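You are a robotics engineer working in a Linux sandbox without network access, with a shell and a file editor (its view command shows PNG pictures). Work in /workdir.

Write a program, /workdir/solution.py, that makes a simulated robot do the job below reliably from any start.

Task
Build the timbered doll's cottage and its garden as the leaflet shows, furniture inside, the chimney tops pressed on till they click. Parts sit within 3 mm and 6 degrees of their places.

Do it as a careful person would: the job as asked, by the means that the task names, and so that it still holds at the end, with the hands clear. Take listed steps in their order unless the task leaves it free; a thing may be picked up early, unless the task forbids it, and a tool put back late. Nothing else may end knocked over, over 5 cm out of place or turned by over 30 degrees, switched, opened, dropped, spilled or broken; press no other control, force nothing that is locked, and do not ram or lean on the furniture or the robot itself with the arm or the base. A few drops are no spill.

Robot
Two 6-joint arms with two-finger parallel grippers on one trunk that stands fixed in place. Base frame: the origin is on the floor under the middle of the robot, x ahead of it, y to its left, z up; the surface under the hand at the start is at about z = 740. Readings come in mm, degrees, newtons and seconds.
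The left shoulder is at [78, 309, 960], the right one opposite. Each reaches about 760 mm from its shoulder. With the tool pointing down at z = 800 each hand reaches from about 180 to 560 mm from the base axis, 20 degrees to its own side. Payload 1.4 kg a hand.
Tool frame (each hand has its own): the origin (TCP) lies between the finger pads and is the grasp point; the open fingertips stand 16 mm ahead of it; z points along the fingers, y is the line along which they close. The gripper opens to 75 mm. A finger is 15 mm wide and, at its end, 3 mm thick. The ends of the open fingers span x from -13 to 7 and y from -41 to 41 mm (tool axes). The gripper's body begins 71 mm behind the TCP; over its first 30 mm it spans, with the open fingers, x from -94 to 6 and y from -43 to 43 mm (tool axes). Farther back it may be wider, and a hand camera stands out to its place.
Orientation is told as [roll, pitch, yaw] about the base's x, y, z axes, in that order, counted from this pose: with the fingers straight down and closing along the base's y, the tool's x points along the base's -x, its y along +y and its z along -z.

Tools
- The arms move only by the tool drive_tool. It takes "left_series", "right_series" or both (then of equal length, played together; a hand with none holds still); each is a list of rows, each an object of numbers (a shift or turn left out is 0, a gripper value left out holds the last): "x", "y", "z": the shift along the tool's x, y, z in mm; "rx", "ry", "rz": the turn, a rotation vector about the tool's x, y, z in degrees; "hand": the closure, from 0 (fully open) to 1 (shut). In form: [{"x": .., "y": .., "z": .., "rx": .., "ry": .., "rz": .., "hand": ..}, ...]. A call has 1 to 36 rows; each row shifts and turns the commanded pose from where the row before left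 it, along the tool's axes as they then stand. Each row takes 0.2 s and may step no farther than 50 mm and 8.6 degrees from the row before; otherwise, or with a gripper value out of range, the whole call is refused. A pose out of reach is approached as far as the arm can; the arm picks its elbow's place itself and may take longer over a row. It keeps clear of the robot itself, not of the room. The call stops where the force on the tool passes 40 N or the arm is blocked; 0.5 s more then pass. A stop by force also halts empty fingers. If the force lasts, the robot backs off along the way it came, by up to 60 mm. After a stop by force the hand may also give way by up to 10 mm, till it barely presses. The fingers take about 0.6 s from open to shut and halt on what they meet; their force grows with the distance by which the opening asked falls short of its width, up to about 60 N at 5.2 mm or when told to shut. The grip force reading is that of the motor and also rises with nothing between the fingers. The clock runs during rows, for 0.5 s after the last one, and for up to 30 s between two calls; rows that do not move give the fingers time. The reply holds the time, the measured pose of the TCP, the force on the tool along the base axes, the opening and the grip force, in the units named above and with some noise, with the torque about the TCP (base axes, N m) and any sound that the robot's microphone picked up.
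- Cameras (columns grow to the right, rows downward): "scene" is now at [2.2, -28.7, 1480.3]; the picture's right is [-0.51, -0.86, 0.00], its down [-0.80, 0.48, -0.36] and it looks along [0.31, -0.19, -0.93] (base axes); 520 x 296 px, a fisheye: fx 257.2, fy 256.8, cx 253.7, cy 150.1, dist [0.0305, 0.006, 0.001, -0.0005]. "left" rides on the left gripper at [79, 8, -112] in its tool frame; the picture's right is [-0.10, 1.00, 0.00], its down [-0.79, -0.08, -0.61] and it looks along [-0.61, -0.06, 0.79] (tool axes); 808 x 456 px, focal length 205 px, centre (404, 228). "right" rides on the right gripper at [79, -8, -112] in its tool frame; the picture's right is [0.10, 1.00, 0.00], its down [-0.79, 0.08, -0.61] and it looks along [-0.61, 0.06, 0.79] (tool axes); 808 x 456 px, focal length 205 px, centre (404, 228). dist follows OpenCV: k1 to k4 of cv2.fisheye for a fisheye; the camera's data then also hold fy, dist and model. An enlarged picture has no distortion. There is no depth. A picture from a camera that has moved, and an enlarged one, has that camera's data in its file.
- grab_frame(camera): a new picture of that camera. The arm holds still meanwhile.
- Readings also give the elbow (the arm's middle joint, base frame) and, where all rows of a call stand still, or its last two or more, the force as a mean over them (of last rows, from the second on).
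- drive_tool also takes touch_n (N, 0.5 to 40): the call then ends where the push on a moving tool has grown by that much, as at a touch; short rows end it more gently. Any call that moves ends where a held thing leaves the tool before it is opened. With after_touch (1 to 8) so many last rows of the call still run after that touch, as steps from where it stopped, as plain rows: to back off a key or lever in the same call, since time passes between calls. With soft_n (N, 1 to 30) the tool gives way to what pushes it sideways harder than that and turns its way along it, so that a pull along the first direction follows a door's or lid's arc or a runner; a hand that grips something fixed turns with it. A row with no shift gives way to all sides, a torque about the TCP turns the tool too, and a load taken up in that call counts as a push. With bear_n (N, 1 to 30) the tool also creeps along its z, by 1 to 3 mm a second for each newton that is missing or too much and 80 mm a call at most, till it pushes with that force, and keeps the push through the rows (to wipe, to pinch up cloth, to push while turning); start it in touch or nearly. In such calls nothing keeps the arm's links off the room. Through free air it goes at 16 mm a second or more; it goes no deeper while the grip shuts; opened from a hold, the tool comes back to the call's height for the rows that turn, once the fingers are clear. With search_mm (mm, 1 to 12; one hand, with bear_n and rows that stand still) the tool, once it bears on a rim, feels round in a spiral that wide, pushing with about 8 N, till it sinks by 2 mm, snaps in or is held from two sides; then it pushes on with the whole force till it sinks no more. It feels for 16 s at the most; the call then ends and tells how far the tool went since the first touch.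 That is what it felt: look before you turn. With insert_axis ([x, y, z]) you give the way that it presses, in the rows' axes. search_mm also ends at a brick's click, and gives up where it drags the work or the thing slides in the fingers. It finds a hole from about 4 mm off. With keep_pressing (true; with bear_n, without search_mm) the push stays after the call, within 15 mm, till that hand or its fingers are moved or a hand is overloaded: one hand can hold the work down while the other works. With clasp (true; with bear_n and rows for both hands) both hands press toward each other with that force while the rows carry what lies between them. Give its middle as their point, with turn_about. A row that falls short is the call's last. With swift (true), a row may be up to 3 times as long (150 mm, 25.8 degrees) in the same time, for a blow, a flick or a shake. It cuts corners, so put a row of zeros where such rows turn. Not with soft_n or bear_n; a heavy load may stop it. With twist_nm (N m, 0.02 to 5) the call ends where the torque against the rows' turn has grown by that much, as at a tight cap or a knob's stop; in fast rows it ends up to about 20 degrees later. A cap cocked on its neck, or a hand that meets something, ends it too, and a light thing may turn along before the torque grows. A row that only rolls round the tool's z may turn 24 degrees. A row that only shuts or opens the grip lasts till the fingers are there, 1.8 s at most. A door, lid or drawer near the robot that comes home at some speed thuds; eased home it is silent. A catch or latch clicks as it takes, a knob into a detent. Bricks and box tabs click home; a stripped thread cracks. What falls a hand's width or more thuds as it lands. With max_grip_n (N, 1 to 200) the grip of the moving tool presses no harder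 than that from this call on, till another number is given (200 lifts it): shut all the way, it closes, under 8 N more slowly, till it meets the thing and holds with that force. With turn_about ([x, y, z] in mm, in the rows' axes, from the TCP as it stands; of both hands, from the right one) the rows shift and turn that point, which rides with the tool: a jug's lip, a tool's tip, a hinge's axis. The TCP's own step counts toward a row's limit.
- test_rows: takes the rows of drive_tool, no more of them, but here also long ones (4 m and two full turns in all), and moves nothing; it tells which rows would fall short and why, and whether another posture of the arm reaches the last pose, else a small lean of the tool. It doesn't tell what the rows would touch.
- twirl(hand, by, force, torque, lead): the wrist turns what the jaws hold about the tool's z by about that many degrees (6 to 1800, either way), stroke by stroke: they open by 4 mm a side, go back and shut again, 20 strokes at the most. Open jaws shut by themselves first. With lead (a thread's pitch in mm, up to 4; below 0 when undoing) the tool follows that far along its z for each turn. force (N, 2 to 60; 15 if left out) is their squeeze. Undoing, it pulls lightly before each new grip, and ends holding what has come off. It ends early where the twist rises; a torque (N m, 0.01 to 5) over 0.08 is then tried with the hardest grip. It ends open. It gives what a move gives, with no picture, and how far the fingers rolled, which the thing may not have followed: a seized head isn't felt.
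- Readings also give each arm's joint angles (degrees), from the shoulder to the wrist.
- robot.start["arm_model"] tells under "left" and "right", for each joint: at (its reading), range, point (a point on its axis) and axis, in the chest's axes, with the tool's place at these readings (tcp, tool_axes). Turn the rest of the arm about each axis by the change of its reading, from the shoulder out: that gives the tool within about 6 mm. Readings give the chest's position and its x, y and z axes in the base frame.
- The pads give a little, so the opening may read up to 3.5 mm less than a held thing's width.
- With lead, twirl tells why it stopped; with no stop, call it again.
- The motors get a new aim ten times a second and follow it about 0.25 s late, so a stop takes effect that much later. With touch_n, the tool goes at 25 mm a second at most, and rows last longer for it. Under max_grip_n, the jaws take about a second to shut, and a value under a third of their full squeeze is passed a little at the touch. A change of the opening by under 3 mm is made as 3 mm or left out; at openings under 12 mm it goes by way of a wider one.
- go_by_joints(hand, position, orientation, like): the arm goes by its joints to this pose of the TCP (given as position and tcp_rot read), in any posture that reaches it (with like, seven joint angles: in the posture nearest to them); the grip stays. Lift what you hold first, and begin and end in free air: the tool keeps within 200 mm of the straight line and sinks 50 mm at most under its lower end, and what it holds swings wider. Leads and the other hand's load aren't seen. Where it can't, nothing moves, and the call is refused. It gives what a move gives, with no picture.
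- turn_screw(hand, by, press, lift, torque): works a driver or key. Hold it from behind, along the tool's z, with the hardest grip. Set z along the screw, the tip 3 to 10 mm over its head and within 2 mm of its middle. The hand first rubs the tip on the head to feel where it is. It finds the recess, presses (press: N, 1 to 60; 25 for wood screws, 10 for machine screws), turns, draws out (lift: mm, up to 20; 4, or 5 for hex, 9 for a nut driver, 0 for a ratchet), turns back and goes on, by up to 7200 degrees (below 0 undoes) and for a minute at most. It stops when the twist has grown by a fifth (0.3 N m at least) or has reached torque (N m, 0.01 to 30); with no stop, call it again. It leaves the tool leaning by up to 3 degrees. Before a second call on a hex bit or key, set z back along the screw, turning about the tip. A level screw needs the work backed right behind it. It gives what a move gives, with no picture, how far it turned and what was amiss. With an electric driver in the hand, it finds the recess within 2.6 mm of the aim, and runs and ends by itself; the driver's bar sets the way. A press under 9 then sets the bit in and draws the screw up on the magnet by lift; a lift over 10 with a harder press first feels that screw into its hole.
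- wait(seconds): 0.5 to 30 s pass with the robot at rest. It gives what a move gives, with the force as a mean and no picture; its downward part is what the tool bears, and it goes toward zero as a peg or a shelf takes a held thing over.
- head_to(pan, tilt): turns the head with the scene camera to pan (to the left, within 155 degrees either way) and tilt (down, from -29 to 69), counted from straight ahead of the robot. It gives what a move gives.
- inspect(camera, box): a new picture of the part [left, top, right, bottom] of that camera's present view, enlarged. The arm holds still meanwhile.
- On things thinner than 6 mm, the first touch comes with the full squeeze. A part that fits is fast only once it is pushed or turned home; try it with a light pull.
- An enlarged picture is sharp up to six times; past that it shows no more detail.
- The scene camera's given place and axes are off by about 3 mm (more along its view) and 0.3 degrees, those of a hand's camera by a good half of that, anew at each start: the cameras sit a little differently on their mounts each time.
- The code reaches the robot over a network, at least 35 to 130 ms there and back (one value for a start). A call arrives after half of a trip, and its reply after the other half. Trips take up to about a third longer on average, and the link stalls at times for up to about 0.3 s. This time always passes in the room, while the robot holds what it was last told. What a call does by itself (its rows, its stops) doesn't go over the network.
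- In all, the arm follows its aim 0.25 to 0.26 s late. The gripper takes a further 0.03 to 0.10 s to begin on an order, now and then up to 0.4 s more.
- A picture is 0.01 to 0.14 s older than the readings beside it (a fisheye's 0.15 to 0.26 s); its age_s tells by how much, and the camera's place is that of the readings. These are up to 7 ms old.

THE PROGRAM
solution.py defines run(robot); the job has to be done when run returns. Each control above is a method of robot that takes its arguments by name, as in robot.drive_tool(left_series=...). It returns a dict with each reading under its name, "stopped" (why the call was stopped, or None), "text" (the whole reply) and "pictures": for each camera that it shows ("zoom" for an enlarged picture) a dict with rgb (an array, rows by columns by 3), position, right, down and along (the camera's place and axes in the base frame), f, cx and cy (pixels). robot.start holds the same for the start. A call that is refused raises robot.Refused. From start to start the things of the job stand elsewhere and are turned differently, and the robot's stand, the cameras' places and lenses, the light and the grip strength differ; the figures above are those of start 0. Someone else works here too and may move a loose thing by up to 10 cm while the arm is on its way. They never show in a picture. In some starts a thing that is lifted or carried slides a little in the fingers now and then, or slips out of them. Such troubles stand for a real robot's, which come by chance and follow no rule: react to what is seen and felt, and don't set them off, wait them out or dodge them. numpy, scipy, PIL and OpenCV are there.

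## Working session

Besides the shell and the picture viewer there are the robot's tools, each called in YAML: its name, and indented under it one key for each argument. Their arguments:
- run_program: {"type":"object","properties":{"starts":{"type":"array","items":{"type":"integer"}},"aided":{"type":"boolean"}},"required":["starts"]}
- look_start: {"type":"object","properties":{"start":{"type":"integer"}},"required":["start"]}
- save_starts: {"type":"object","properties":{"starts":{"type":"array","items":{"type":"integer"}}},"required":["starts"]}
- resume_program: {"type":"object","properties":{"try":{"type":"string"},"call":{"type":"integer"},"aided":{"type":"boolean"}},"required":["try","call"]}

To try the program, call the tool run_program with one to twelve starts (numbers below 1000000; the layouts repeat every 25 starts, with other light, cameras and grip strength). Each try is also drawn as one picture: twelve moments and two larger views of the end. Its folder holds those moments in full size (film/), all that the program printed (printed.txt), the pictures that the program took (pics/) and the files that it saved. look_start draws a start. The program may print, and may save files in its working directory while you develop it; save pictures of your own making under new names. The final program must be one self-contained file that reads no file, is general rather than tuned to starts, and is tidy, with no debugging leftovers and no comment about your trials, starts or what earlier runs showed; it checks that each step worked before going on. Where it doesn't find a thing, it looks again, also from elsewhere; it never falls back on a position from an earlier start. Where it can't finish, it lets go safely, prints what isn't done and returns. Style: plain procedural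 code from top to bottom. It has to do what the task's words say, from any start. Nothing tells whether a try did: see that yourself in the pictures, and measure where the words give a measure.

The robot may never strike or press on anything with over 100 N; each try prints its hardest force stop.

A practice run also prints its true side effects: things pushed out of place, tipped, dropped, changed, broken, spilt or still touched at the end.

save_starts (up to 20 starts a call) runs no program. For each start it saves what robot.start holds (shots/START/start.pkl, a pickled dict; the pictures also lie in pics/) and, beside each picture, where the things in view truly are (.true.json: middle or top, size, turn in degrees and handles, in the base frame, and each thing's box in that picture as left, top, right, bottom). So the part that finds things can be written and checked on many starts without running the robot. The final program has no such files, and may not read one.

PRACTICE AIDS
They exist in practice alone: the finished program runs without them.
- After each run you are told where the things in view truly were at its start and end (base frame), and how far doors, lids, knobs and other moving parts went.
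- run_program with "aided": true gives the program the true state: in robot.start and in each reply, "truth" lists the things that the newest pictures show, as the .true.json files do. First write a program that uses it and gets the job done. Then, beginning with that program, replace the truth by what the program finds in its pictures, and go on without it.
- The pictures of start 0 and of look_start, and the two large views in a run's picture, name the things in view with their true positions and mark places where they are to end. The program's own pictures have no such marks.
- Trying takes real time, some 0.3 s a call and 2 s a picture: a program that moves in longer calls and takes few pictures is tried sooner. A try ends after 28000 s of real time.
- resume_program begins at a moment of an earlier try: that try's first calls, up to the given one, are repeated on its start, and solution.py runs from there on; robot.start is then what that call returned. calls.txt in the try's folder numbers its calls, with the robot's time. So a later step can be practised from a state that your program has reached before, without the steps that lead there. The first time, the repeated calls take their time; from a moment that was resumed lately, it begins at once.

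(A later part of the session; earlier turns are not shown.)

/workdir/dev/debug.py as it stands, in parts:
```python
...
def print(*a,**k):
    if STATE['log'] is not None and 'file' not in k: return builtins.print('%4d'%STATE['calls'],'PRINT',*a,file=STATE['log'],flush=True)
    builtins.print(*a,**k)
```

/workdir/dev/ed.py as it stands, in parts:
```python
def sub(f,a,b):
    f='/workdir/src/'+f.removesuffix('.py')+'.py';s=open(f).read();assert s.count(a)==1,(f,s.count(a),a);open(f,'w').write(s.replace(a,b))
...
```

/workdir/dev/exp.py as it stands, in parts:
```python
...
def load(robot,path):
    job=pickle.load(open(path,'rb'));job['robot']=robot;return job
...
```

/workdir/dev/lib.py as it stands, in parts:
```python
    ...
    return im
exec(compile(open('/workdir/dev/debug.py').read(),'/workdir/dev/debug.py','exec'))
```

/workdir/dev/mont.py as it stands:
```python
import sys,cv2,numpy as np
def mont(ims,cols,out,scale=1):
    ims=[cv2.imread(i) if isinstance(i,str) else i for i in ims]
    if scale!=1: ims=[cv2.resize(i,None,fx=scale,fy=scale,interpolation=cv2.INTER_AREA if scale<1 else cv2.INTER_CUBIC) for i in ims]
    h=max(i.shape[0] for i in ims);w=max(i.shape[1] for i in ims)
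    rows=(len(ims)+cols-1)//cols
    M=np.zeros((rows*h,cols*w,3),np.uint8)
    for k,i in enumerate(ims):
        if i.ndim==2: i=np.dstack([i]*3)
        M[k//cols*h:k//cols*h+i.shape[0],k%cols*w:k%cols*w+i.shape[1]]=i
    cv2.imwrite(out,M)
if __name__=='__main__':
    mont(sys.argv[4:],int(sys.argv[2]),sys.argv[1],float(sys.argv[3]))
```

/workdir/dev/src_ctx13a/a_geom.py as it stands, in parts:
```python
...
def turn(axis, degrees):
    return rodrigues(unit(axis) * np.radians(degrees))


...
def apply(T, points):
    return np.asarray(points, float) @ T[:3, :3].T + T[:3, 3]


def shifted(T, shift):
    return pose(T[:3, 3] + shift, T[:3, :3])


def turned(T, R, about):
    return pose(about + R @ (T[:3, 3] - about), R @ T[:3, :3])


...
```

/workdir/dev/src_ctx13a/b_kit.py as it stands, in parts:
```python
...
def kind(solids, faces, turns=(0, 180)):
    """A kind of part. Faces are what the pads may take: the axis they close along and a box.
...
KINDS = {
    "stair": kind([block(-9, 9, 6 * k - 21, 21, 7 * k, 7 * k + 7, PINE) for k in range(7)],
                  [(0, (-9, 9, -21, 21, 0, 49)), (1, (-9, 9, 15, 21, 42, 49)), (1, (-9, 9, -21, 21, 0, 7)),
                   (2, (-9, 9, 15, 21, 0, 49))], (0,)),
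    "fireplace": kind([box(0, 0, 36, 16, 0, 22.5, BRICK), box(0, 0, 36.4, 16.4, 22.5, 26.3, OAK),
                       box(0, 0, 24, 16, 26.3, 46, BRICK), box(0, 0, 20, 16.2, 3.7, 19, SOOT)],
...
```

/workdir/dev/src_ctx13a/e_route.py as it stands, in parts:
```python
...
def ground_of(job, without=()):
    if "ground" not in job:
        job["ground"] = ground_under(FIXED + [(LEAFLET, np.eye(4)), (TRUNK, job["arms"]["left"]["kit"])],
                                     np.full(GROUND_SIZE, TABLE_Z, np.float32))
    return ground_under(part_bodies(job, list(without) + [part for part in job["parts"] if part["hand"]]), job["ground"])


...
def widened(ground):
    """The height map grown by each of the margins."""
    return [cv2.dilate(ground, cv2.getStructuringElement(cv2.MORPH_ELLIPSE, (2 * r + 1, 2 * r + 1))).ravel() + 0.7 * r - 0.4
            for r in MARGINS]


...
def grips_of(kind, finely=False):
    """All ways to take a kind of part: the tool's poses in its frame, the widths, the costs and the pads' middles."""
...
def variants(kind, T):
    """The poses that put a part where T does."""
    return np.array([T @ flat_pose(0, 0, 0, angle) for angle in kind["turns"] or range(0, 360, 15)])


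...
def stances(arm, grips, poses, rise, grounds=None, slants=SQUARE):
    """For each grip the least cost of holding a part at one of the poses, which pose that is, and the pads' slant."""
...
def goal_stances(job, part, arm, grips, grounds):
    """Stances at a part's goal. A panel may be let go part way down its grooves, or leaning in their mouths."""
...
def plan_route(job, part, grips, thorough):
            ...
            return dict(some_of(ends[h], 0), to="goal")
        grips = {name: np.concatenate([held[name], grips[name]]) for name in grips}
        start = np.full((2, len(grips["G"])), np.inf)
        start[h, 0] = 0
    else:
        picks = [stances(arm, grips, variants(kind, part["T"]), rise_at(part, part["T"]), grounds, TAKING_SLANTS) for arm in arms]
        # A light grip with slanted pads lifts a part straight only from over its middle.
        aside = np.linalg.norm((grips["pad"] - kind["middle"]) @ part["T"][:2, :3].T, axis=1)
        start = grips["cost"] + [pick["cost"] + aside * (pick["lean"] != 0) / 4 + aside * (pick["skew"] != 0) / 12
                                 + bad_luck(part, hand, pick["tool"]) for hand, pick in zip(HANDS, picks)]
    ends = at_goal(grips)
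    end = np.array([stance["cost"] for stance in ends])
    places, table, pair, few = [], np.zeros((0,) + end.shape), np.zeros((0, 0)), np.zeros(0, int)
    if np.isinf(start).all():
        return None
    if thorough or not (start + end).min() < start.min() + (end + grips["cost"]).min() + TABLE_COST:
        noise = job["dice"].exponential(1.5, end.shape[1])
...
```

View /workdir/v/a.png

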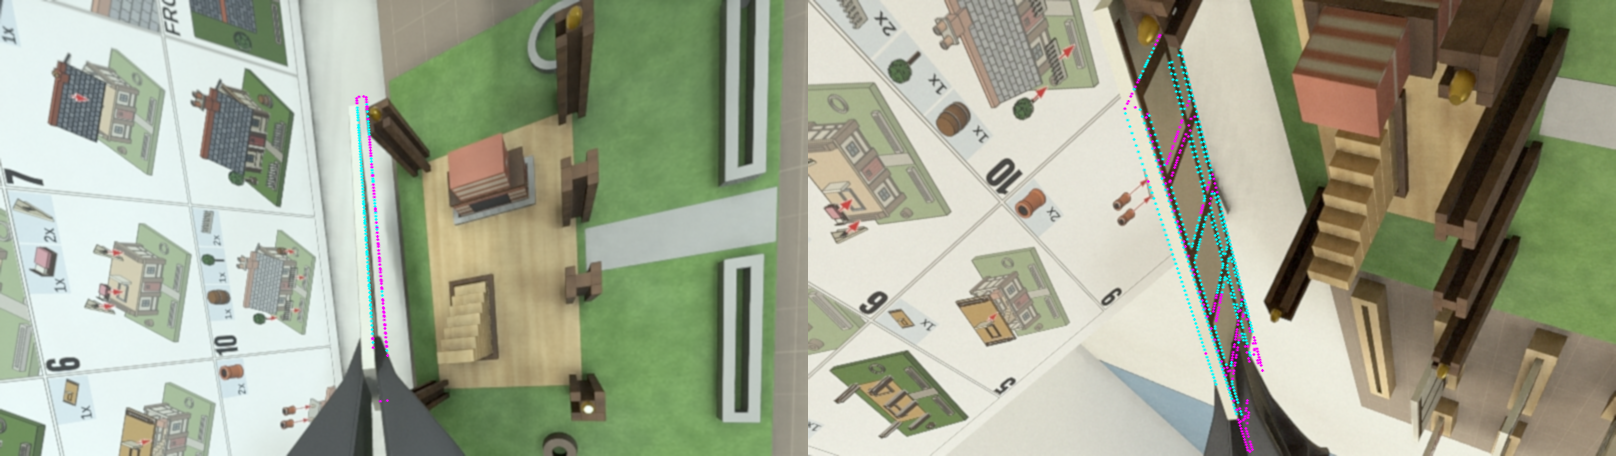

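```bash
cd /workdir; grep -h "searched in hand" runs/05[02]*/log.txt | sed 's/np.float64//g' | cut -c1-110 | head -40; grep -n '"size"\|MAT_BOX =\|TABLE_FRONT =\|TABLE_FRONT,' src/b_kit.py; python3 dev/sum.py 052 | cut -c1-400
```

```text
 117    searched in hand 0.51 -> 0.16 ((22.704731029594164), (3.691456342400081))
 174    searched in hand 0.51 -> 0.44 ((9.206999109832378), (4.948959334612274))
 462    searched in hand 0.15 -> 0.89 ((13.206858161237768), (0.7482069242145716))
 528    searched in hand 0.44 -> 0.44 ((0.02430853118429772), (0.1156511550966635))
 710    searched in hand 0.56 -> 0.56 ((0.024800881656608157), (0.08330843584186232))
 940    searched in hand 0.30 -> 0.09 ((10.224950366495522), (14.710578805608566))
 946    searched in hand 0.26 -> 0.03 ((10.692207199376103), (20.625446057290127))
 965    searched in hand 0.50 -> 0.19 ((1.6930783704264427), (23.08875963748003))
 139    searched in hand 0.53 -> 0.54 ((0.011176462636800272), (0.014624457450344288))
 231    searched in hand 0.59 -> 0.55 ((0.19239715307143623), (0.15615836197230223))
 570    searched in hand 0.56 -> 0.03 ((35.59975575223436), (48.593030317375465))
 588    searched in hand 0.31 -> 0.33 ((0.11402981680953767), (0.15898069626728958))
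 597    searched in hand 0.27 -> 0.26 ((0.035636239029580796), (0.30561688066529724))
 614    searched in hand 0.36 -> 0.36 ((0.09103933286205591), (0.20852505970256457))
 473    searched in hand 0.55 -> 0.55 ((0.03560811364215151), (0.18997622968009048))
 846    searched in hand 0.38 -> 0.11 ((9.800811488924591), (41.66932074584681))
 121    searched in hand 0.61 -> 0.41 ((11.316905371099045), (15.21168166753025))
 483    searched in hand 0.53 -> 0.53 ((0.04209670360820219), (0.3006010473331349))
 930    searched in hand 0.57 -> 0.14 ((24.236947023379752), (48.64354542554568))
 312    searched in hand 0.42 -> 0.40 ((13.52751542999482), (15.90857485737461))
 369    searched in hand 0.13 -> 0.85 ((32.134868046225165), (24.777250142947224))
 663    searched in hand 0.41 -> 0.39 ((0.8729497989539153), (3.152623459444884))
 861    searched in hand 0.44 -> 0.35 ((1.398303805885686), (0.6276299705608008))
1120    searched in hand 0.46 -> 0.46 ((0.27311369812453884), (2.3887994870071187))
1214    searched in hand 0.54 -> 0.17 ((30.149599506684687), (38.64712728564153))
1255    searched in hand 0.53 -> 0.18 ((24.241401006831744), (61.089697242410466))
1383    searched in hand 0.49 -> 0.50 ((0.15558756863146414), (0.6281859589616327))
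1420    searched in hand 0.50 -> 0.28 ((2.5599918935207633), (1.0154584116757481))
 608    searched in hand 0.39 -> 0.40 ((0.03253467738556506), (0.1249814812864124))
 644    searched in hand 0.35 -> 0.33 ((0.05873457678774497), (0.22403431184256611))
 930    searched in hand 0.46 -> 0.04 ((37.540251976565784), (36.52855022352712))
 602    searched in hand 0.44 -> 0.34 ((0.5039918724111225), (2.205868614773961))
 646    searched in hand 0.36 -> 0.36 ((0.013945827085250084), (0.057734982664984426))
 954    searched in hand 0.60 -> 0.03 ((6.954478230342706), (42.271487795811005))
 964    searched in hand 0.30 -> 0.10 ((6.345718989855809), (20.43384323655053))
 974    searched in hand 0.55 -> 0.00 ((28.6975968069514), (2.2355417831635083))
 981    searched in hand 0.51 -> 0.01 ((7.834625216216512), (14.693931754530855))
 999    searched in hand 0.59 -> 0.09 ((8.560423265024632), (25.7335996938764))
1009    searched in hand 0.53 -> 0.03 ((17.596988975243253), (12.726193194766685))
1245    searched in hand 0.54 -> 0.20 ((9.788200079543948), (6.422628796112497))
22:MAT_BOX = (-254.0, 65.7, -389.6, 389.6)
23:TABLE_FRONT = -290.0
128:    return {"shape": form, "skin": skin(solids, max(2.5, size / 25)), "size": size, "turns": turns, "grips": {},
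252:ROOM = shape([block(TABLE_FRONT, 900, -900, 900, -200, TABLE_Z, MASK), block(-900, 900, -900, -665, -200, 900, MASK)] + EASEL[:2], 999)
S25 cali:45 surv:76 stair:187[tTtG 111 p1.21] firep:253[tTtG 66 p0.60] long :628[ttGGT 375 !left arm was stopped: stopped in r,long wall cannot be made out in th] long :939[ 311] long :1248[ 309]  clock 2321 real 3329 cpu 771
S26 cali:45 surv:115 stair firep long  side  side  door windo windo loft cot:639[tTtG 87 p1.06] gable gable:723[ttG 48 p0.11] roof chimn:919[ttG 147 p0.76] pot:1060[tttTtGP 141 p1.77] pot barre tree:1256[tTtG 77 p0.50] fence fence  clock 2464 real 3062 cpu 487
S27 cali:46 surv:100 stair:191[tG 91 p0.57] firep:258[tTtG 67 p0.14] long :679[ttGGT 421 !left arm was stopped: stopped in r,long wall cannot be made out in th] long :1013[ 334] long :1391[ 378]  clock 2394 real 3427 cpu 803
S29 cali:45 surv:89 stair firep long  side  side  door windo windo loft:491[tTttG 85 p0.97 !left arm was stopped: stopped in r] cot:561[tTtG 70 p0.91] gable:604[tGG 43 p0.61] gable roof:708[tTtG 75 p0.73] chimn pot pot barre:956[tHG 66 p0.82] tree fence fence  clock 1957 real 2634 cpu 394
S31 cali:45 surv:94 stair firep long  side  side  door windo windo loft cot:708[tTtG 82 p0.73] gable gable roof:863[tTttttttG 85 p1.45 !no clear way for the right arm] chimn:942[tG 79 p0.49] pot pot:1148[tGPP 96 p2.21] barre tree:1269[tTtG 71 p0.34] fence fence  clock 2490 real 3043 cpu 447
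S36 cali:46 surv:92 stair:172[tTtG 80 p0.46] firep long  side  side  door windo windo loft cot:544[tTtG 66 p1.42] gable gable roof chimn pot pot barre tree fence fence  clock 1921 real 2472 cpu 362
S37 cali:45 surv:107 stair:422[ttttttNt 315] stair:690[ 268] stair:956[ 266]  clock 1805 real 2879 cpu 596
S38 cali:46 surv:76 stair firep long  side  side  door windo windo loft cot:589[tGtG 108 p1.62] gable gable roof chimn pot:851[tTtGP 107 p1.59] pot:945[tNTtGP 94 p1.34] barre:1015[tTtG 70 p1.03] tree:1101[tG 86 p0.42] fence fence  clock 2203 real 2857 cpu 408
S39 cali:46 surv:113 stair:175[ttG 62 p1.25] firep long  side  side  door:419[tG 83 p0.88] windo windo loft cot gable gable roof:717[tGG 54 p0.76] chimn pot:864[ttTtGP 107 p1.32] pot barre tree:1077[tG 96 p0.50] fence fence  clock 2187 real 2866 cpu 456
S41 cali:45 surv:76 stair:166[tGtG 90 p1.21] firep:260[tG 94 p1.33] long  side  side  door windo windo loft cot:699[tTtG 115 p0.77] gable gable:808[tG 77 p0.89] roof chimn pot pot:1134[tGPP 115 p2.41] barre tree fence:1427[tGtGG 185 p1.80 !fence does not go in] fence  clock 2933 real 3773 cpu 708
S43 cali:45 surv:88 stair:165[tTtG 77 p1.05] firep long  side  side  door windo windo loft cot gable gable roof:771[tTtHGtG 141 p0.79] chimn pot:928[ttGP 116 p1.34] pot barre tree:1123[tG 76 p0.58] fence fence  clock 2290 real 2788 cpu 411
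S44 cali:46 surv:96 stair firep long  side  side  door windo windo loft:558[tGTtG 77 p0.20] cot gable gable roof chimn pot:881[ttTtGP 134 p1.61] pot barre tree fence fence  clock 2182 real 2703 cpu 398
```

```bash
cd /workdir; ls runs/052_start37/dbg | head -20; sed -n 1,80p runs/052_start37/log.txt | grep -v "patch\| q " | cut -c1-200; cat dev/f8.py
```

```text
0050_fireplace_found.pkl
0055_loft_found.pkl
0060_barrel_found.pkl
0062_pot_found.pkl
0068_cot_found.pkl
0069_pot_found.pkl
0073_roof_found.pkl
0078_stair_found.pkl
0096_chimney_found.pkl
0107_tree_found.pkl
0113_stair_examined.pkl
0118_stair_take.pkl
0131_stair_examined.pkl
0136_stair_take.pkl
0149_stair_examined.pkl
0154_stair_take.pkl
0167_stair_examined.pkl
0172_stair_take.pkl
0185_stair_examined.pkl
0190_stair_take.pkl
   5 kit 0.84 [595.43  22.63 752.55]
  45 SAVED calibrated clock 90 real 82 cpu 13
  50    found fireplace [-102.03  319.68   -0.59] [0.   0.01 1.  ] 87
  55    found loft [-202.51  235.41   -0.12] [0. 0. 1.] -0
  60    found barrel [-168.21 -114.72   -0.  ] [0. 0. 1.] 66
  62    found pot [-189.95  -34.15    5.94] [-0.17  0.99 -0.  ] 110
  68    found cot [-182.49 -262.77    0.65] [-0.02  0.1   0.99] 51
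  69    found pot [-232.98 -171.54    6.25] [-0.29  0.96  0.04] -129
  73    found roof [   1.85 -357.29    0.32] [-0.06 -0.06  1.  ] -107
  78    found stair [ 78.71 297.27  -0.03] [-1.  0. -0.] 110
  96    found chimney [-148.07 -403.54  -10.2 ] [-0.01  0.    1.  ] 167
"""f8.py JOBFILE [kinds]: plan every remaining part of a saved job"""
from lib import *
def tilt(T): return np.degrees(np.arccos(-T[2,2]))
job=pickle.load(open(sys.argv[1],'rb'));only=sys.argv[2:]
for p in job['parts']:
    p.setdefault('clicked',False);p.setdefault('rounds',0)
for p in job['parts']:
    if p['done']: continue
    if p['T'] is not None and (not only or p['kind'] in only):
        t=time.time();L=next_leg(job,p);t=time.time()-t
        if L is None: print('  %-10s NONE'%p['kind'],p['T'][:3,3],'%.1fs'%t)
        else:
            n=L['then'];print('  %-10s %5s w%4.1f tilt %2.0f lean %3.0f skew %3.0f -> %-5s'%(p['kind'],L['hand'],L['width'],tilt(L['tool']),L['lean'],L['skew'],n['to']),('tilt %2.0f lean %3.0f'%(tilt(n['tool']),n['lean']) if n['to']!='hand' else ' '*16),'total %.1f (%.1f %.1f) %.1fs'%(L['total'],L['cost'],L['expected'],t),p['T'][:3,3].round(),'pad',apply(L['T'],L['pad']).round())
    p['T']=p['goal']
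```

View /workdir/runs/052_start37/film.png

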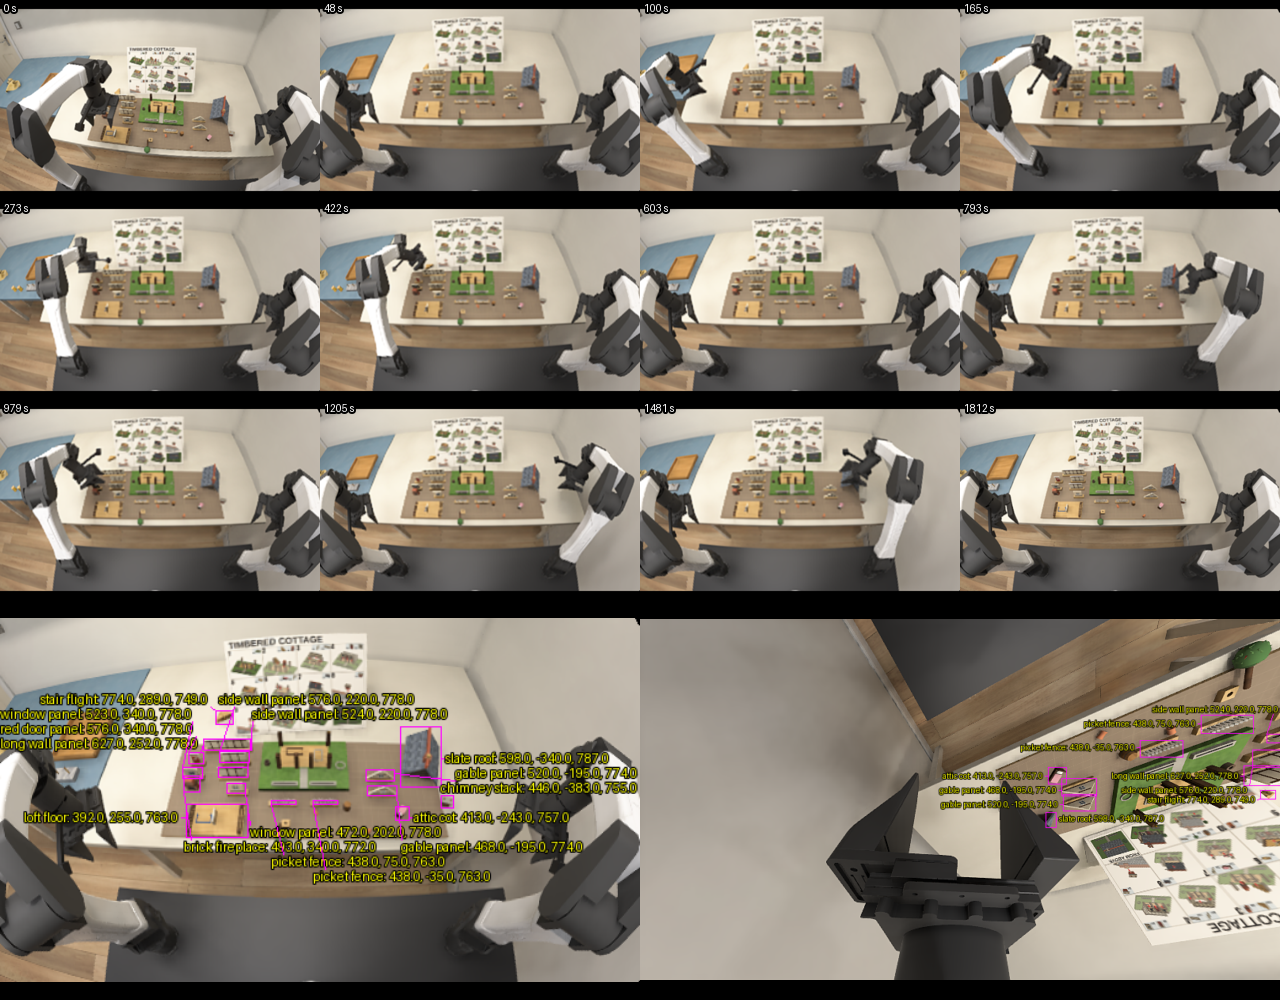

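```bash
cd /workdir; grep -H " take " runs/052*/log.txt | grep -v "lean 0 skew 0" | cut -c10-170; grep -v "patch\| q " runs/052_start37/log.txt | sed -n 12,70p | sed 's/np.float64//g' | cut -c1-170
```

```text
start25/log.txt: 253 long wall take left w4.0 tilt 70 lean 0 skew 15 total 33.4 at [ 34. 232.   0.] then goal tilt 72 lean 24 cost 17.9 sunk 8
start25/log.txt: 275 long wall take left w4.0 tilt 60 lean 0 skew 18 total 33.9 at [ 33. 231.  -0.] then goal tilt 64 lean 27 cost 19.5 sunk 8
start26/log.txt: 926 pot take right w15.0 tilt 18 lean 0 skew 9 total 25.2 at [-269.  -45.   -4.] then table tilt 36 lean 0 cost 0.9 sunk None
start27/log.txt: 258 long wall take left w4.0 tilt 70 lean 0 skew 12 total 28.7 at [ 34. 232.   0.] then goal tilt 71 lean 21 cost 15.5 sunk 8
start27/log.txt: 281 long wall take left w4.0 tilt 70 lean 0 skew 15 total 29.0 at [ 34. 232.  -0.] then goal tilt 71 lean 18 cost 13.8 sunk 8
start37/log.txt: 113 stair take left w42.0 tilt 35 lean 0 skew 24 total 70.3 at [ 79. 297.   0.] then hand 
start37/log.txt: 131 stair take left w42.0 tilt 35 lean 0 skew 24 total 71.8 at [ 80. 297.   0.] then hand 
start37/log.txt: 149 stair take left w42.0 tilt 35 lean 0 skew 24 total 73.3 at [ 80. 297.   0.] then hand 
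start37/log.txt: 167 stair take left w42.0 tilt 35 lean 0 skew 24 total 74.8 at [ 80. 297.   0.] then hand 
start37/log.txt: 185 stair take left w42.0 tilt 35 lean 0 skew 24 total 74.2 at [ 80. 297.   0.] then table tilt 35 lean 0 cost 1.3 sunk None
start37/log.txt: 204 stair take left w49.0 tilt 46 lean 12 skew 0 total 74.8 at [105. 301.   0.] then table tilt 45 lean 0 cost 40.8 sunk None
start37/log.txt: 221 stair take left w49.0 tilt 46 lean 12 skew 0 total 48.7 at [104. 302.   0.] then table tilt 45 lean 0 cost 2.6 sunk None
start39/log.txt: 989 tree take right w32.2 tilt 26 lean 0 skew -18 total 13.0 at [-138. -214.    3.] then goal tilt 50 lean 0 cost 1.4 sunk 11.6
start41/log.txt: 260 long wall take left w4.0 tilt 30 lean 0 skew 6 total 11.8 at [ 34. 232.   0.] then goal tilt 31 lean -9 cost 6.6 sunk 8
start44/log.txt: 220 long wall take left w4.0 tilt 30 lean 0 skew 6 total 14.6 at [ 34. 232.   0.] then goal tilt 33 lean -15 cost 8.9 sunk 8
start44/log.txt: 488 loft take left w40.0 tilt 50 lean 0 skew -9 total 8.4 at [-223.  346.    0.] then goal tilt 50 lean 0 cost 2.5 sunk 4
 107    found tree [-218.77   58.     19.25] [ 0.86 -0.45 -0.24] 118
 107 SAVED surveyed clock 212 real 440 cpu 76
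 113    examined stair 2 ((0.7527623375811079), (0.29302817566353745))
 113 stair take left w42.0 tilt 35 lean 0 skew 24 total 70.3 at [ 79. 297.   0.] then hand 
 118    last look 0.98 [-0.37 -0.11 -0.13] [-0.03  0.22  0.15]
 120    close_on [-1.2  -0.65 -5.9 ] [-0.02  0.13  0.16]
 121    close_on [-0.67 -0.7  -5.36] [-0.02  0.1   0.14]
 122    close_on [-2.02 -0.49 -5.71] [0.08 0.2  0.21]
 123    close_on [-1.72 -0.64 -5.58] [0.06 0.62 0.11]
 131    examined stair 2 ((0.5609848463491276), (0.2761458333015338))
 131 stair take left w42.0 tilt 35 lean 0 skew 24 total 71.8 at [ 80. 297.   0.] then hand 
 136    last look 0.97 [-0.29  0.25 -0.12] [-0.26  0.23  0.05]
 138    close_on [ 0.23 -0.49 -5.58] [-0.09 -0.06  0.12]
 139    close_on [-0.3   0.28 -4.79] [ 0.02 -0.18  0.22]
 140    close_on [-0.73  0.47 -5.23] [0.02 0.09 0.19]
 141    close_on [-0.79  0.45 -5.83] [-0.05  0.38  0.32]
 149    examined stair 2 ((0.39292715122731037), (0.3701382904774715))
 149 stair take left w42.0 tilt 35 lean 0 skew 24 total 73.3 at [ 80. 297.   0.] then hand 
 154    last look 0.93 [-0.17  0.24 -0.15] [-0.35  0.21 -0.04]
 156    close_on [-0.14 -0.   -6.26] [0.17 0.27 0.07]
 157    close_on [ 0.01  0.13 -4.48] [ 0.17 -0.37  0.07]
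 158    close_on [-1.58  0.23 -6.07] [0.   0.48 0.14]
 159    close_on [-1.82  0.21 -4.61] [-0.05  0.07  0.22]
 167    examined stair 2 ((0.3429225784059634), (0.387644848870912))
 167 stair take left w42.0 tilt 35 lean 0 skew 24 total 74.8 at [ 80. 297.   0.] then hand 
 172    last look 0.85 [ 0.73  0.12 -0.47] [-0.49  0.07 -0.24]
 174    close_on [ 0.46  0.76 -5.07] [-0.12 -0.15  0.25]
 175    close_on [-1.62  1.07 -5.72] [-0.03  0.29  0.34]
 176    close_on [-0.25  0.93 -6.41] [-0.09  0.53  0.28]
 177    close_on [-1.17  1.06 -4.14] [-0.01 -0.25  0.31]
 185    examined stair 2 ((0.9800279491697934), (0.5452600446009234))
 185 stair take left w42.0 tilt 35 lean 0 skew 24 total 74.2 at [ 80. 297.   0.] then table tilt 35 lean 0 cost 1.3 sunk None
 190    last look 0.93 [ 0.88  0.1  -0.54] [-0.35  0.05 -0.24]
 192    close_on [-0.65 -1.03 -3.1 ] [0.01 0.23 0.07]
 193    close_on [-0.79 -0.66 -2.91] [0.02 0.14 0.09]
 194    close_on [-2.56 -0.25 -2.39] [0.   0.2  0.15]
 195    close_on [ 0.46  0.26 -2.52] [ 0.02 -0.1   0.18]
 196    grip 13.0 42 15.6
 204    examined stair 2 ((24.53181604638166), (65.17397237021932))
 204 stair take left w49.0 tilt 46 lean 12 skew 0 total 74.8 at [105. 301.   0.] then table tilt 45 lean 0 cost 40.8 sunk None
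 209    last look 0.00 [0. 0. 0.] [0. 0. 0.]
 215    examined stair 2 ((0.3874480118365695), (0.12290807846936483))
 215 stair NO LEG
 215 SAVED held clock 455 real 723 cpu 130
 221    examined stair 2 ((0.0945586445307316), (0.043612014905968104))
 221 stair take left w49.0 tilt 46 lean 12 skew 0 total 48.7 at [104. 302.   0.] then table tilt 45 lean 0 cost 2.6 sunk None
 226    last look 0.00 [0. 0. 0.] [0. 0. 0.]
 228    close_on [ 0.02 -0.19  1.05] [ 0.04  0.15 -0.18]
 229    grip 0.0 49 40.8
 237    examined stair 2 lost
 422 SAVED stair clock 839 real 1356 cpu 262
 690 SAVED stair clock 1323 real 2188 cpu 430
 956 SAVED stair clock 1805 real 2879 cpu 596
 957 END cpu 596 real 2881
```

```bash
cd /workdir; cat > dev/t.py <<'E'
import sys;sys.path.insert(0,'/workdir/dev')
from ed import *
sub('e_route','''aside * (pick["skew"] != 0) / 12''','''aside * (pick["skew"] / 28) ** 2''')
E
python3 dev/t.py; cat > dev/t.py <<'E'
from lib import *
def tilt(T): return np.degrees(np.arccos(-T[2,2]))
job=pickle.load(open('/workdir/runs/052_start37/job107.pkl','rb'))
p=job['parts'][0];kind=KINDS['stair'];T0=p['T'].copy();a=job['arms']['left']
print(T0,apply(T0,kind['middle']),kind['faces'],kind['size'])
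def best(T,without=(),finely=False,slants=SQUARE):
    g=grips_of(kind,finely);gr=widened(ground_of(job,[p,*without]))
    s=stances(a,g,variants(kind,T),25,gr,slants);c=s['cost']+g['cost'];k=c.argmin()
    return '%.1f (n %d) w%.0f tilt %.0f skew %.0f'%(c[k],np.isfinite(c).sum(),g['width'][k],tilt(s['tool'][k]),s['skew'][k]) if np.isfinite(c[k]) else 'none'
print('now',best(T0),best(T0,finely=True),best(T0,slants=TAKING_SLANTS))
W=[job['parts'][2]]
print('no wall',best(T0,W),best(T0,W,True),best(T0,W,slants=TAKING_SLANTS))
for d in ((0,40),(0,70),(0,100),(-20,130)):
    print(d,[best(shifted(turned(T0,turn(Z,y),apply(T0,kind['middle'])),np.r_[d,0])) for y in (0,-30,-60,30,60,90)])
    print('   ',[best(shifted(turned(T0,turn(Z,y),apply(T0,kind['middle'])),np.r_[d,0]),slants=TAKING_SLANTS) for y in (0,-30,-60,30,60,90)])
E
python3 dev/t.py; sed -n 120,190p src/b_kit.py; sed -n 213,256p src/b_kit.py
```

```text
[[ -0.     0.44   0.9   78.71]
 [  0.     0.9   -0.44 297.27]
 [ -1.     0.    -0.    -0.03]
 [  0.     0.     0.     1.  ]] [ 97.06 294.91  -0.05] [(0, array([[ -9,   9],
       [-21,  21],
       [  0,  49]])), (1, array([[-9,  9],
       [15, 21],
       [42, 49]])), (1, array([[ -9,   9],
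       [-21,  21],
       [  0,   7]])), (2, array([[-9,  9],
       [15, 21],
       [ 0, 49]]))] 49.0
now none none none
no wall none 3.8 (n 2) w42 tilt 40 skew 0 none
(0, 40) ['none', 'none', 'none', 'none', 'none', 'none']
    ['none', 'none', 'none', 'none', 'none', '9.0 (n 1) w49 tilt 40 skew 3']
(0, 70) ['none', 'none', 'none', 'none', 'none', 'none']
    ['none', 'none', 'none', 'none', 'none', '9.9 (n 1) w49 tilt 40 skew 6']
(0, 100) ['none', 'none', 'none', 'none', 'none', 'none']
    ['none', 'none', 'none', 'none', 'none', '15.3 (n 1) w49 tilt 40 skew 15']
(-20, 130) ['none', 'none', '3.8 (n 2) w49 tilt 40 skew 0', 'none', 'none', 'none']
    ['none', '9.4 (n 2) w49 tilt 40 skew -9', '3.8 (n 2) w49 tilt 40 skew 0', 'none', 'none', '10.0 (n 1) w49 tilt 40 skew 6']
def kind(solids, faces, turns=(0, 180)):
    """A kind of part. Faces are what the pads may take: the axis they close along and a box.

    Turns are those about z that leave it the same; a turned part has none listed.
    """
    size = np.ptp(np.concatenate([s["points"] for s in solids]), axis=0).max()
    form = shape(solids, np.clip(size / 35, 0.6, 1.5))
    volumes = [ConvexHull(s["points"]).volume for s in solids]
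    return {"shape": form, "skin": skin(solids, max(2.5, size / 25)), "size": size, "turns": turns, "grips": {},
            "centre": (form["points"].min(0) + form["points"].max(0)) / 2,
            "middle": np.average([s["points"].mean(0) for s in solids], 0, volumes),
            "faces": [(axis, np.reshape(b, (3, 2))) for axis, b in faces]}


def wall_kind(solids, length):
    return kind(solids, [(axis, (-2, 2, -length / 2, length / 2, 0, 57.6)) for axis in (0, 2)])


KINDS = {
    "stair": kind([block(-9, 9, 6 * k - 21, 21, 7 * k, 7 * k + 7, PINE) for k in range(7)],
                  [(0, (-9, 9, -21, 21, 0, 49)), (1, (-9, 9, 15, 21, 42, 49)), (1, (-9, 9, -21, 21, 0, 7)),
                   (2, (-9, 9, 15, 21, 0, 49))], (0,)),
    "fireplace": kind([box(0, 0, 36, 16, 0, 22.5, BRICK), box(0, 0, 36.4, 16.4, 22.5, 26.3, OAK),
                       box(0, 0, 24, 16, 26.3, 46, BRICK), box(0, 0, 20, 16.2, 3.7, 19, SOOT)],
                      [(1, (-12, 12, -8, 8, 0, 46)), (0, (-12, 12, -8, 8, 26.3, 46)), (0, (-18, 18, -8, 8, 0, 26.3)),
                       (2, (-12, 12, -8, 8, 0, 46))]),
    "side wall": wall_kind(wall_solids(74, (-12, 12)), 74),
    "long wall": wall_kind(wall_solids(134, (-48, -24, 0, 24, 48)), 134),
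    "door": wall_kind(wall_solids(34, sill=False) + [painted(-11, 11, 0, 46.1, RED)], 34),
    "window": wall_kind(wall_solids(44) + [painted(-8.4, 8.4, 26.6, 43, GLASS)], 44),
    "loft": kind(loft_solids(), [(1, (-20, 20, -2.5, 2.5, 5, 29)), (0, (-20, 20, -2.5, 2.5, 5, 29)),
                                 (2, (-48, 48, -60, 60, 0, 5))], (0,)),
    "cot": kind([block(-10, 10, -18, 15.6, 0, 8, OAK), block(-10, 10, 15.6, 18, 0, 17, OAK),
                 block(-6.8, 6.8, 7.4, 14.7, 8, 11.5, WHITE), block(-9.4, 9.4, -17.3, 6, 8, 11.7, PINK)],
                [(0, (-10, 10, -18, 18, 0, 10)), (1, (-10, 10, -18, 18, 0, 8)), (1, (-10, 10, 15.6, 18, 10, 17)),
                 (2, (-9, 9, -17, 6, 0, 11.7))], (0,)),
    "gable": kind(gable_solids(), [(0, (-2, 2, -41, 41, 0, 49)), (1, (-2, 2, -30, 30, 0, 8)), (2, (-2, 2, -3, 3, 0, 49))]),
    "roof": kind(roof_solids(), [(0, (-4, 4, -37, 81, 56, 68)), (1, (-5, 5, -53, -43, 69.4, 76)),
                                 (1, (-10, 10, -59, -37, 52, 69.4)), (0, (-10, 10, -59, -37, 52, 69.4))], (0,)),
    "chimney": kind(chimney_solids(), [(0, (-11, 11, -17, 17, 10, 24)), (1, (-11, 11, -17, 17, 10, 24)),
                                       (0, (-10, 10, -11, 11, 0, 20)), (1, (-10, 10, -11, 11, 0, 20)),
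                                       (2, (-10, 10, -6, 6, 0, 24))]),
    "pot": kind(lathe([(6, 0), (6, 2), (5.5, 3), (5.25, 12), (6, 13), (6, 15)], CLAY)
                + [disc(0, 0, 4, 15, 15.1, SOOT), disc(0, 0, 3.05, -0.05, 0, HOLLOW)],
                [(0, (-6, 6, -1, 1, 0, 15)), (2, (-6, 6, -6, 6, 0, 15))], ()),
    "barrel": kind(lathe([(9.3, 0), (10.6, 8.7), (10.6, 16.3), (9.3, 25)], CASK),
                   [(0, (-10.6, 10.6, -1, 1, 5, 20)), (2, (-9, 9, -9, 9, 0, 25))], ()),
    "tree": kind(lathe([(1.9, 0), (3.5, 2.5), (3.5, 36.5)], BARK)
                 + lathe([(5, 36.5), (13.1, 41.5), (16.1, 53), (13.2, 64.5), (4.9, 70.6)], LEAF),
                 [(0, (-3.5, 3.5, -1, 1, 3, 36)), (0, (-16.1, 16.1, -1, 1, 48, 58))], ()),
    "fence": kind(fence_solids(), [(0, (-2, 2, -31, 31, 0, 27)), (1, (-2, 2, -31, 31, 1, 10)), (2, (-2, 2, -29, 29, 0, 28.8))]),
}

# The leaflet's steps in order: the kind of part, its place, and how deep it is sunk into what takes it.
STEPS = [
    ("stair", flat_pose(15, 28, LAWN_Z), 4), ("fireplace", flat_pose(0, -41, LAWN_Z), 4),
    ("long wall", flat_pose(40, 0, LAWN_Z), 58),
    ("side wall", flat_pose(0, -70, LAWN_Z, 90), 58), ("side wall", flat_pose(0, 70, LAWN_Z, 90), 58),
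    ("door", flat_pose(-40, 0, LAWN_Z), 58),
    ("window", flat_pose(-40, -45, LAWN_Z), 58), ("window", flat_pose(-40, 45, LAWN_Z), 58),
    ("loft", flat_pose(0, 0, POST_Z), 4),
    ("cot", flat_pose(0, 33, LOFT_Z), 3),
    ("gable", flat_pose(0, 70, LOFT_Z, 90), 8), ("gable", flat_pose(0, -70, LOFT_Z, 90), 8),
    ("roof", flat_pose(0, 0, ROOF_Z), 6),
    ("chimney", flat_pose(0, -48, STUB_Z), 8.6),
    ("pot", flat_pose(0, -38, CAP_Z), 7), ("pot", flat_pose(0, -58, CAP_Z), 7),
    ("barrel", flat_pose(-36, -103, LAWN_Z), 4), ("tree", flat_pose(-28, 106.2, LAWN_Z), 11.6),
    ("fence", flat_pose(-100, 52.1, LAWN_Z), 8), ("fence", flat_pose(-100, -52.1, LAWN_Z), 8),
]
BEARERS = {"cot": "loft", "gable": "loft", "chimney": "roof", "pot": "chimney"}

def finger_solids(side, colour, grow=0.0):
    sections = [[(x, side * y, z + grow) for x in (rear - grow, FINGER_FRONT + grow) for y in (-grow, thick + grow)]
                for z, rear, thick in FINGER]
    return [solid(a + b, colour) for a, b in zip(sections, sections[1:])] + [
        block(-94, FINGER_FRONT, 0, side * 24, -70, -62, colour)]


PALM = [block(-96, 7, -44, 44, -84, -61, MASK), disc(-44, 0, 31, -175, -84, MASK, 12),
        block(-96, -72, -16, 16, -105, -84, MASK), block(-15, 75, -14, 14, -126, -114, MASK),
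        block(70, 102, -23, 23, -135, -102, MASK)]
LINKS = [block(-42, 42, -45, 45, 85, 309, MASK), block(-55, 55, -45, 45, -45, 292, MASK),
         block(-88, 35, -42, 42, -38, 106, MASK)]
WRIST = np.array([-44, 0, -166.3])

FINGER_SHAPES = [shape(finger_solids(side, STEEL)[:-1]) for side in (-1, 1)]
FINGER_MASKS = [shape(finger_solids(side, MASK, 0.7), 50) for side in (-1, 1)]
PALM_MASK, LINK_MASKS = shape(PALM, 50), [shape([link], 50) for link in LINKS]
FINGER_SKIN = np.r_[skin(finger_solids(1, MASK)[:3], 2.5), skin(finger_solids(1, MASK)[3:], 7)]
PALM_SKIN, LINK_SKINS = skin(PALM, 16), [skin([link], 40) for link in LINKS]
HAND_CORNERS = np.array([[x, side * y, z, 1] for side in (-1, 1) for x, y, z in
                         ((6, 4, 16), (-5, 4, 16), (-94, 40, -58), (100, 22, -104), (-44, 45, -200))])
# What the robot keeps clear of itself: the hulls of the fingers, the palm, and the camera with some room.
FINGER_HULL = skin([solid(np.concatenate([piece["points"] for piece in finger_solids(1, MASK)]), MASK)], 9) + 0.01 * Y
HAND_HULL = np.r_[FINGER_HULL, FINGER_HULL * [1, -1, 1], skin(PALM[:-1] + [block(62, 110, -31, 31, -143, -94, MASK)], 18)]
HULL_OPENS = np.outer(np.sign(HAND_HULL[:, 1]) * (np.arange(len(HAND_HULL)) < 2 * len(FINGER_HULL)), Y / 2)
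FINGER_SWEEP = np.concatenate([skin(finger_solids(1, MASK)[k:k + 2], spacing) for k, spacing in ((0, 3.5), (2, 7), (4, 11))])
FINGER_SWEEP[:, 1] += np.where(FINGER_SWEEP[:, 1] > 0.5, 3, 0.1)
FINGER_SWEEP = np.r_[FINGER_SWEEP, FINGER_SWEEP * [1, -1, 1]]
PALM_SWEEP = np.r_[PALM_SKIN, skin(PALM, 40) - 35 * Z]
HAND_OUTLINE = np.array([(x, side * y, z) for side in (-1, 1) for z in (16, 10, 4, -3, -10, -18, -27, -38, -50, -62)
                         for x in np.linspace(np.interp(z, *np.array(FINGER)[::-1, :2].T), FINGER_FRONT, 3)
                         for y in (0.1, 6 + np.interp(z, *np.array(FINGER)[::-1, ::2].T))]
                        + [(x, y, z) for x, z in ((-96, -84), (-75, -175), (7, -84), (102, -102), (102, -135), (60, -114)) for y in (-20, 20)])

# Where the arms must not go: the table, the leaning leaflet behind the mat, and the room's right side.
# Parts may lie before the leaflet's ends, so only a hand that takes them may go there.
EASEL = [solid([(x, y, z) for y in (-half, half) for x, z in ((front, TABLE_Z), (240, 270), (400, 270), (400, TABLE_Z))], MASK)
         for half, front in ((170, 78), (290, 145), (290, 78))]
LEAFLET, AROUND_LEAFLET = shape(EASEL[:2], 999), shape(EASEL[2:], 999)
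ROOM = shape([block(TABLE_FRONT, 900, -900, 900, -200, TABLE_Z, MASK), block(-900, 900, -900, -665, -200, 900, MASK)] + EASEL[:2], 999)
# The robot's platform, the mast of its head and the feet of its arms, in the base frame.
TRUNK, TRUNK_MASK = (shape([block(-300, 160 + more, -420, 420, 785, 856 + more, MASK), block(-300, 130, -420, 420, 500, 785, MASK),
                            block(-300, 40, -70, 70, 842, 1600, MASK)] + [disc(60, y, 48, 842, 985, MASK, 12) for y in (-300, 300)], 999)
                     for more in (0, 12))
```

```bash
cd /workdir; cat > dev/t.py <<'E'
from lib import *
def tilt(T): return np.degrees(np.arccos(-T[2,2]))
job=pickle.load(open('/workdir/runs/052_start37/job107.pkl','rb'))
P=job['parts']
def goal_costs(p):
    kind=KINDS[p['kind']];g=grips_of(kind);gr=widened(ground_of(job,[p]))
    for h,a in job['arms'].items():
        s=goal_stances(job,p,a,g,gr);c=s['cost']+g['cost'];k=c.argmin()
        print('  ',p['kind'],h,'%.1f n %d w%.0f tilt %.0f lean %.0f'%(c[k],np.isfinite(c).sum(),g['width'][k],tilt(s['tool'][k]),s['lean'][k]))
goal_costs(P[0]);P[0]['T']=P[0]['goal'];goal_costs(P[1])
P[0]['T']=None;P[1]['T']=P[1]['goal'];goal_costs(P[0]);P[0]['T']=P[0]['goal'];goal_costs(P[2])
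E
python3 dev/t.py; python3 dev/f8.py runs/052_start37/job107.pkl fireplace "long wall" "side wall";  python3 dev/f8.py runs/052_start27/job258.pkl "long wall";  python3 dev/f8.py runs/050_start7/job267.pkl "long wall"; python3 dev/f8.py runs/052_start41/job260.pkl "long wall"
```

```text
   stair left 5.8 n 11 w6 tilt 40 lean 0
   stair right inf n 0 w18 tilt 90 lean 0
   fireplace left 3.3 n 20 w16 tilt 50 lean 0
   fireplace right 1.6 n 64 w16 tilt 40 lean 0
   stair left 5.8 n 11 w6 tilt 40 lean 0
   stair right inf n 0 w18 tilt 90 lean 0
   long wall left 14.1 n 743 w4 tilt 80 lean 9
   long wall right 13.1 n 669 w4 tilt 80 lean -6
  fireplace   left w16.0 tilt 40 lean   0 skew   0 -> goal  tilt 40 lean   0 total 4.4 (1.0 2.9) 2.7s [-102.  320.   -1.] pad [-102.  314.   41.]
  long wall   left w 4.0 tilt 30 lean   0 skew  24 -> goal  tilt 38 lean -24 total 34.9 (1.2 14.6) 1.3s [ 34. 232.   0.] pad [ 34. 237.  55.]
  side wall   left w 4.0 tilt 50 lean   0 skew   0 -> goal  tilt 50 lean   0 total 5.0 (1.3 2.8) 1.1s [-70. 200.   0.] pad [-70. 211.  52.]
  side wall   left w 4.0 tilt 30 lean   0 skew   3 -> goal  tilt 30 lean   0 total 5.6 (0.8 0.6) 0.4s [-18. 200.   0.] pad [-18. 200.  42.]
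  long wall   left w 4.0 tilt 25 lean -15 skew   0 -> hand                   total 38.5 (0.8 -inf) 2.0s [ 34. 232.   0.] pad [ 34. 231.  49.]
  long wall   left w 4.0 tilt 33 lean -15 skew   0 -> hand                   total 37.5 (1.2 -inf) 2.0s [ 34. 232.   0.] pad [ 34. 237.  55.]
  long wall   left w 4.0 tilt 30 lean   0 skew   6 -> goal  tilt 31 lean  -9 total 12.1 (0.9 6.6) 2.1s [ 34. 232.   0.] pad [ 34. 231.  52.]
```

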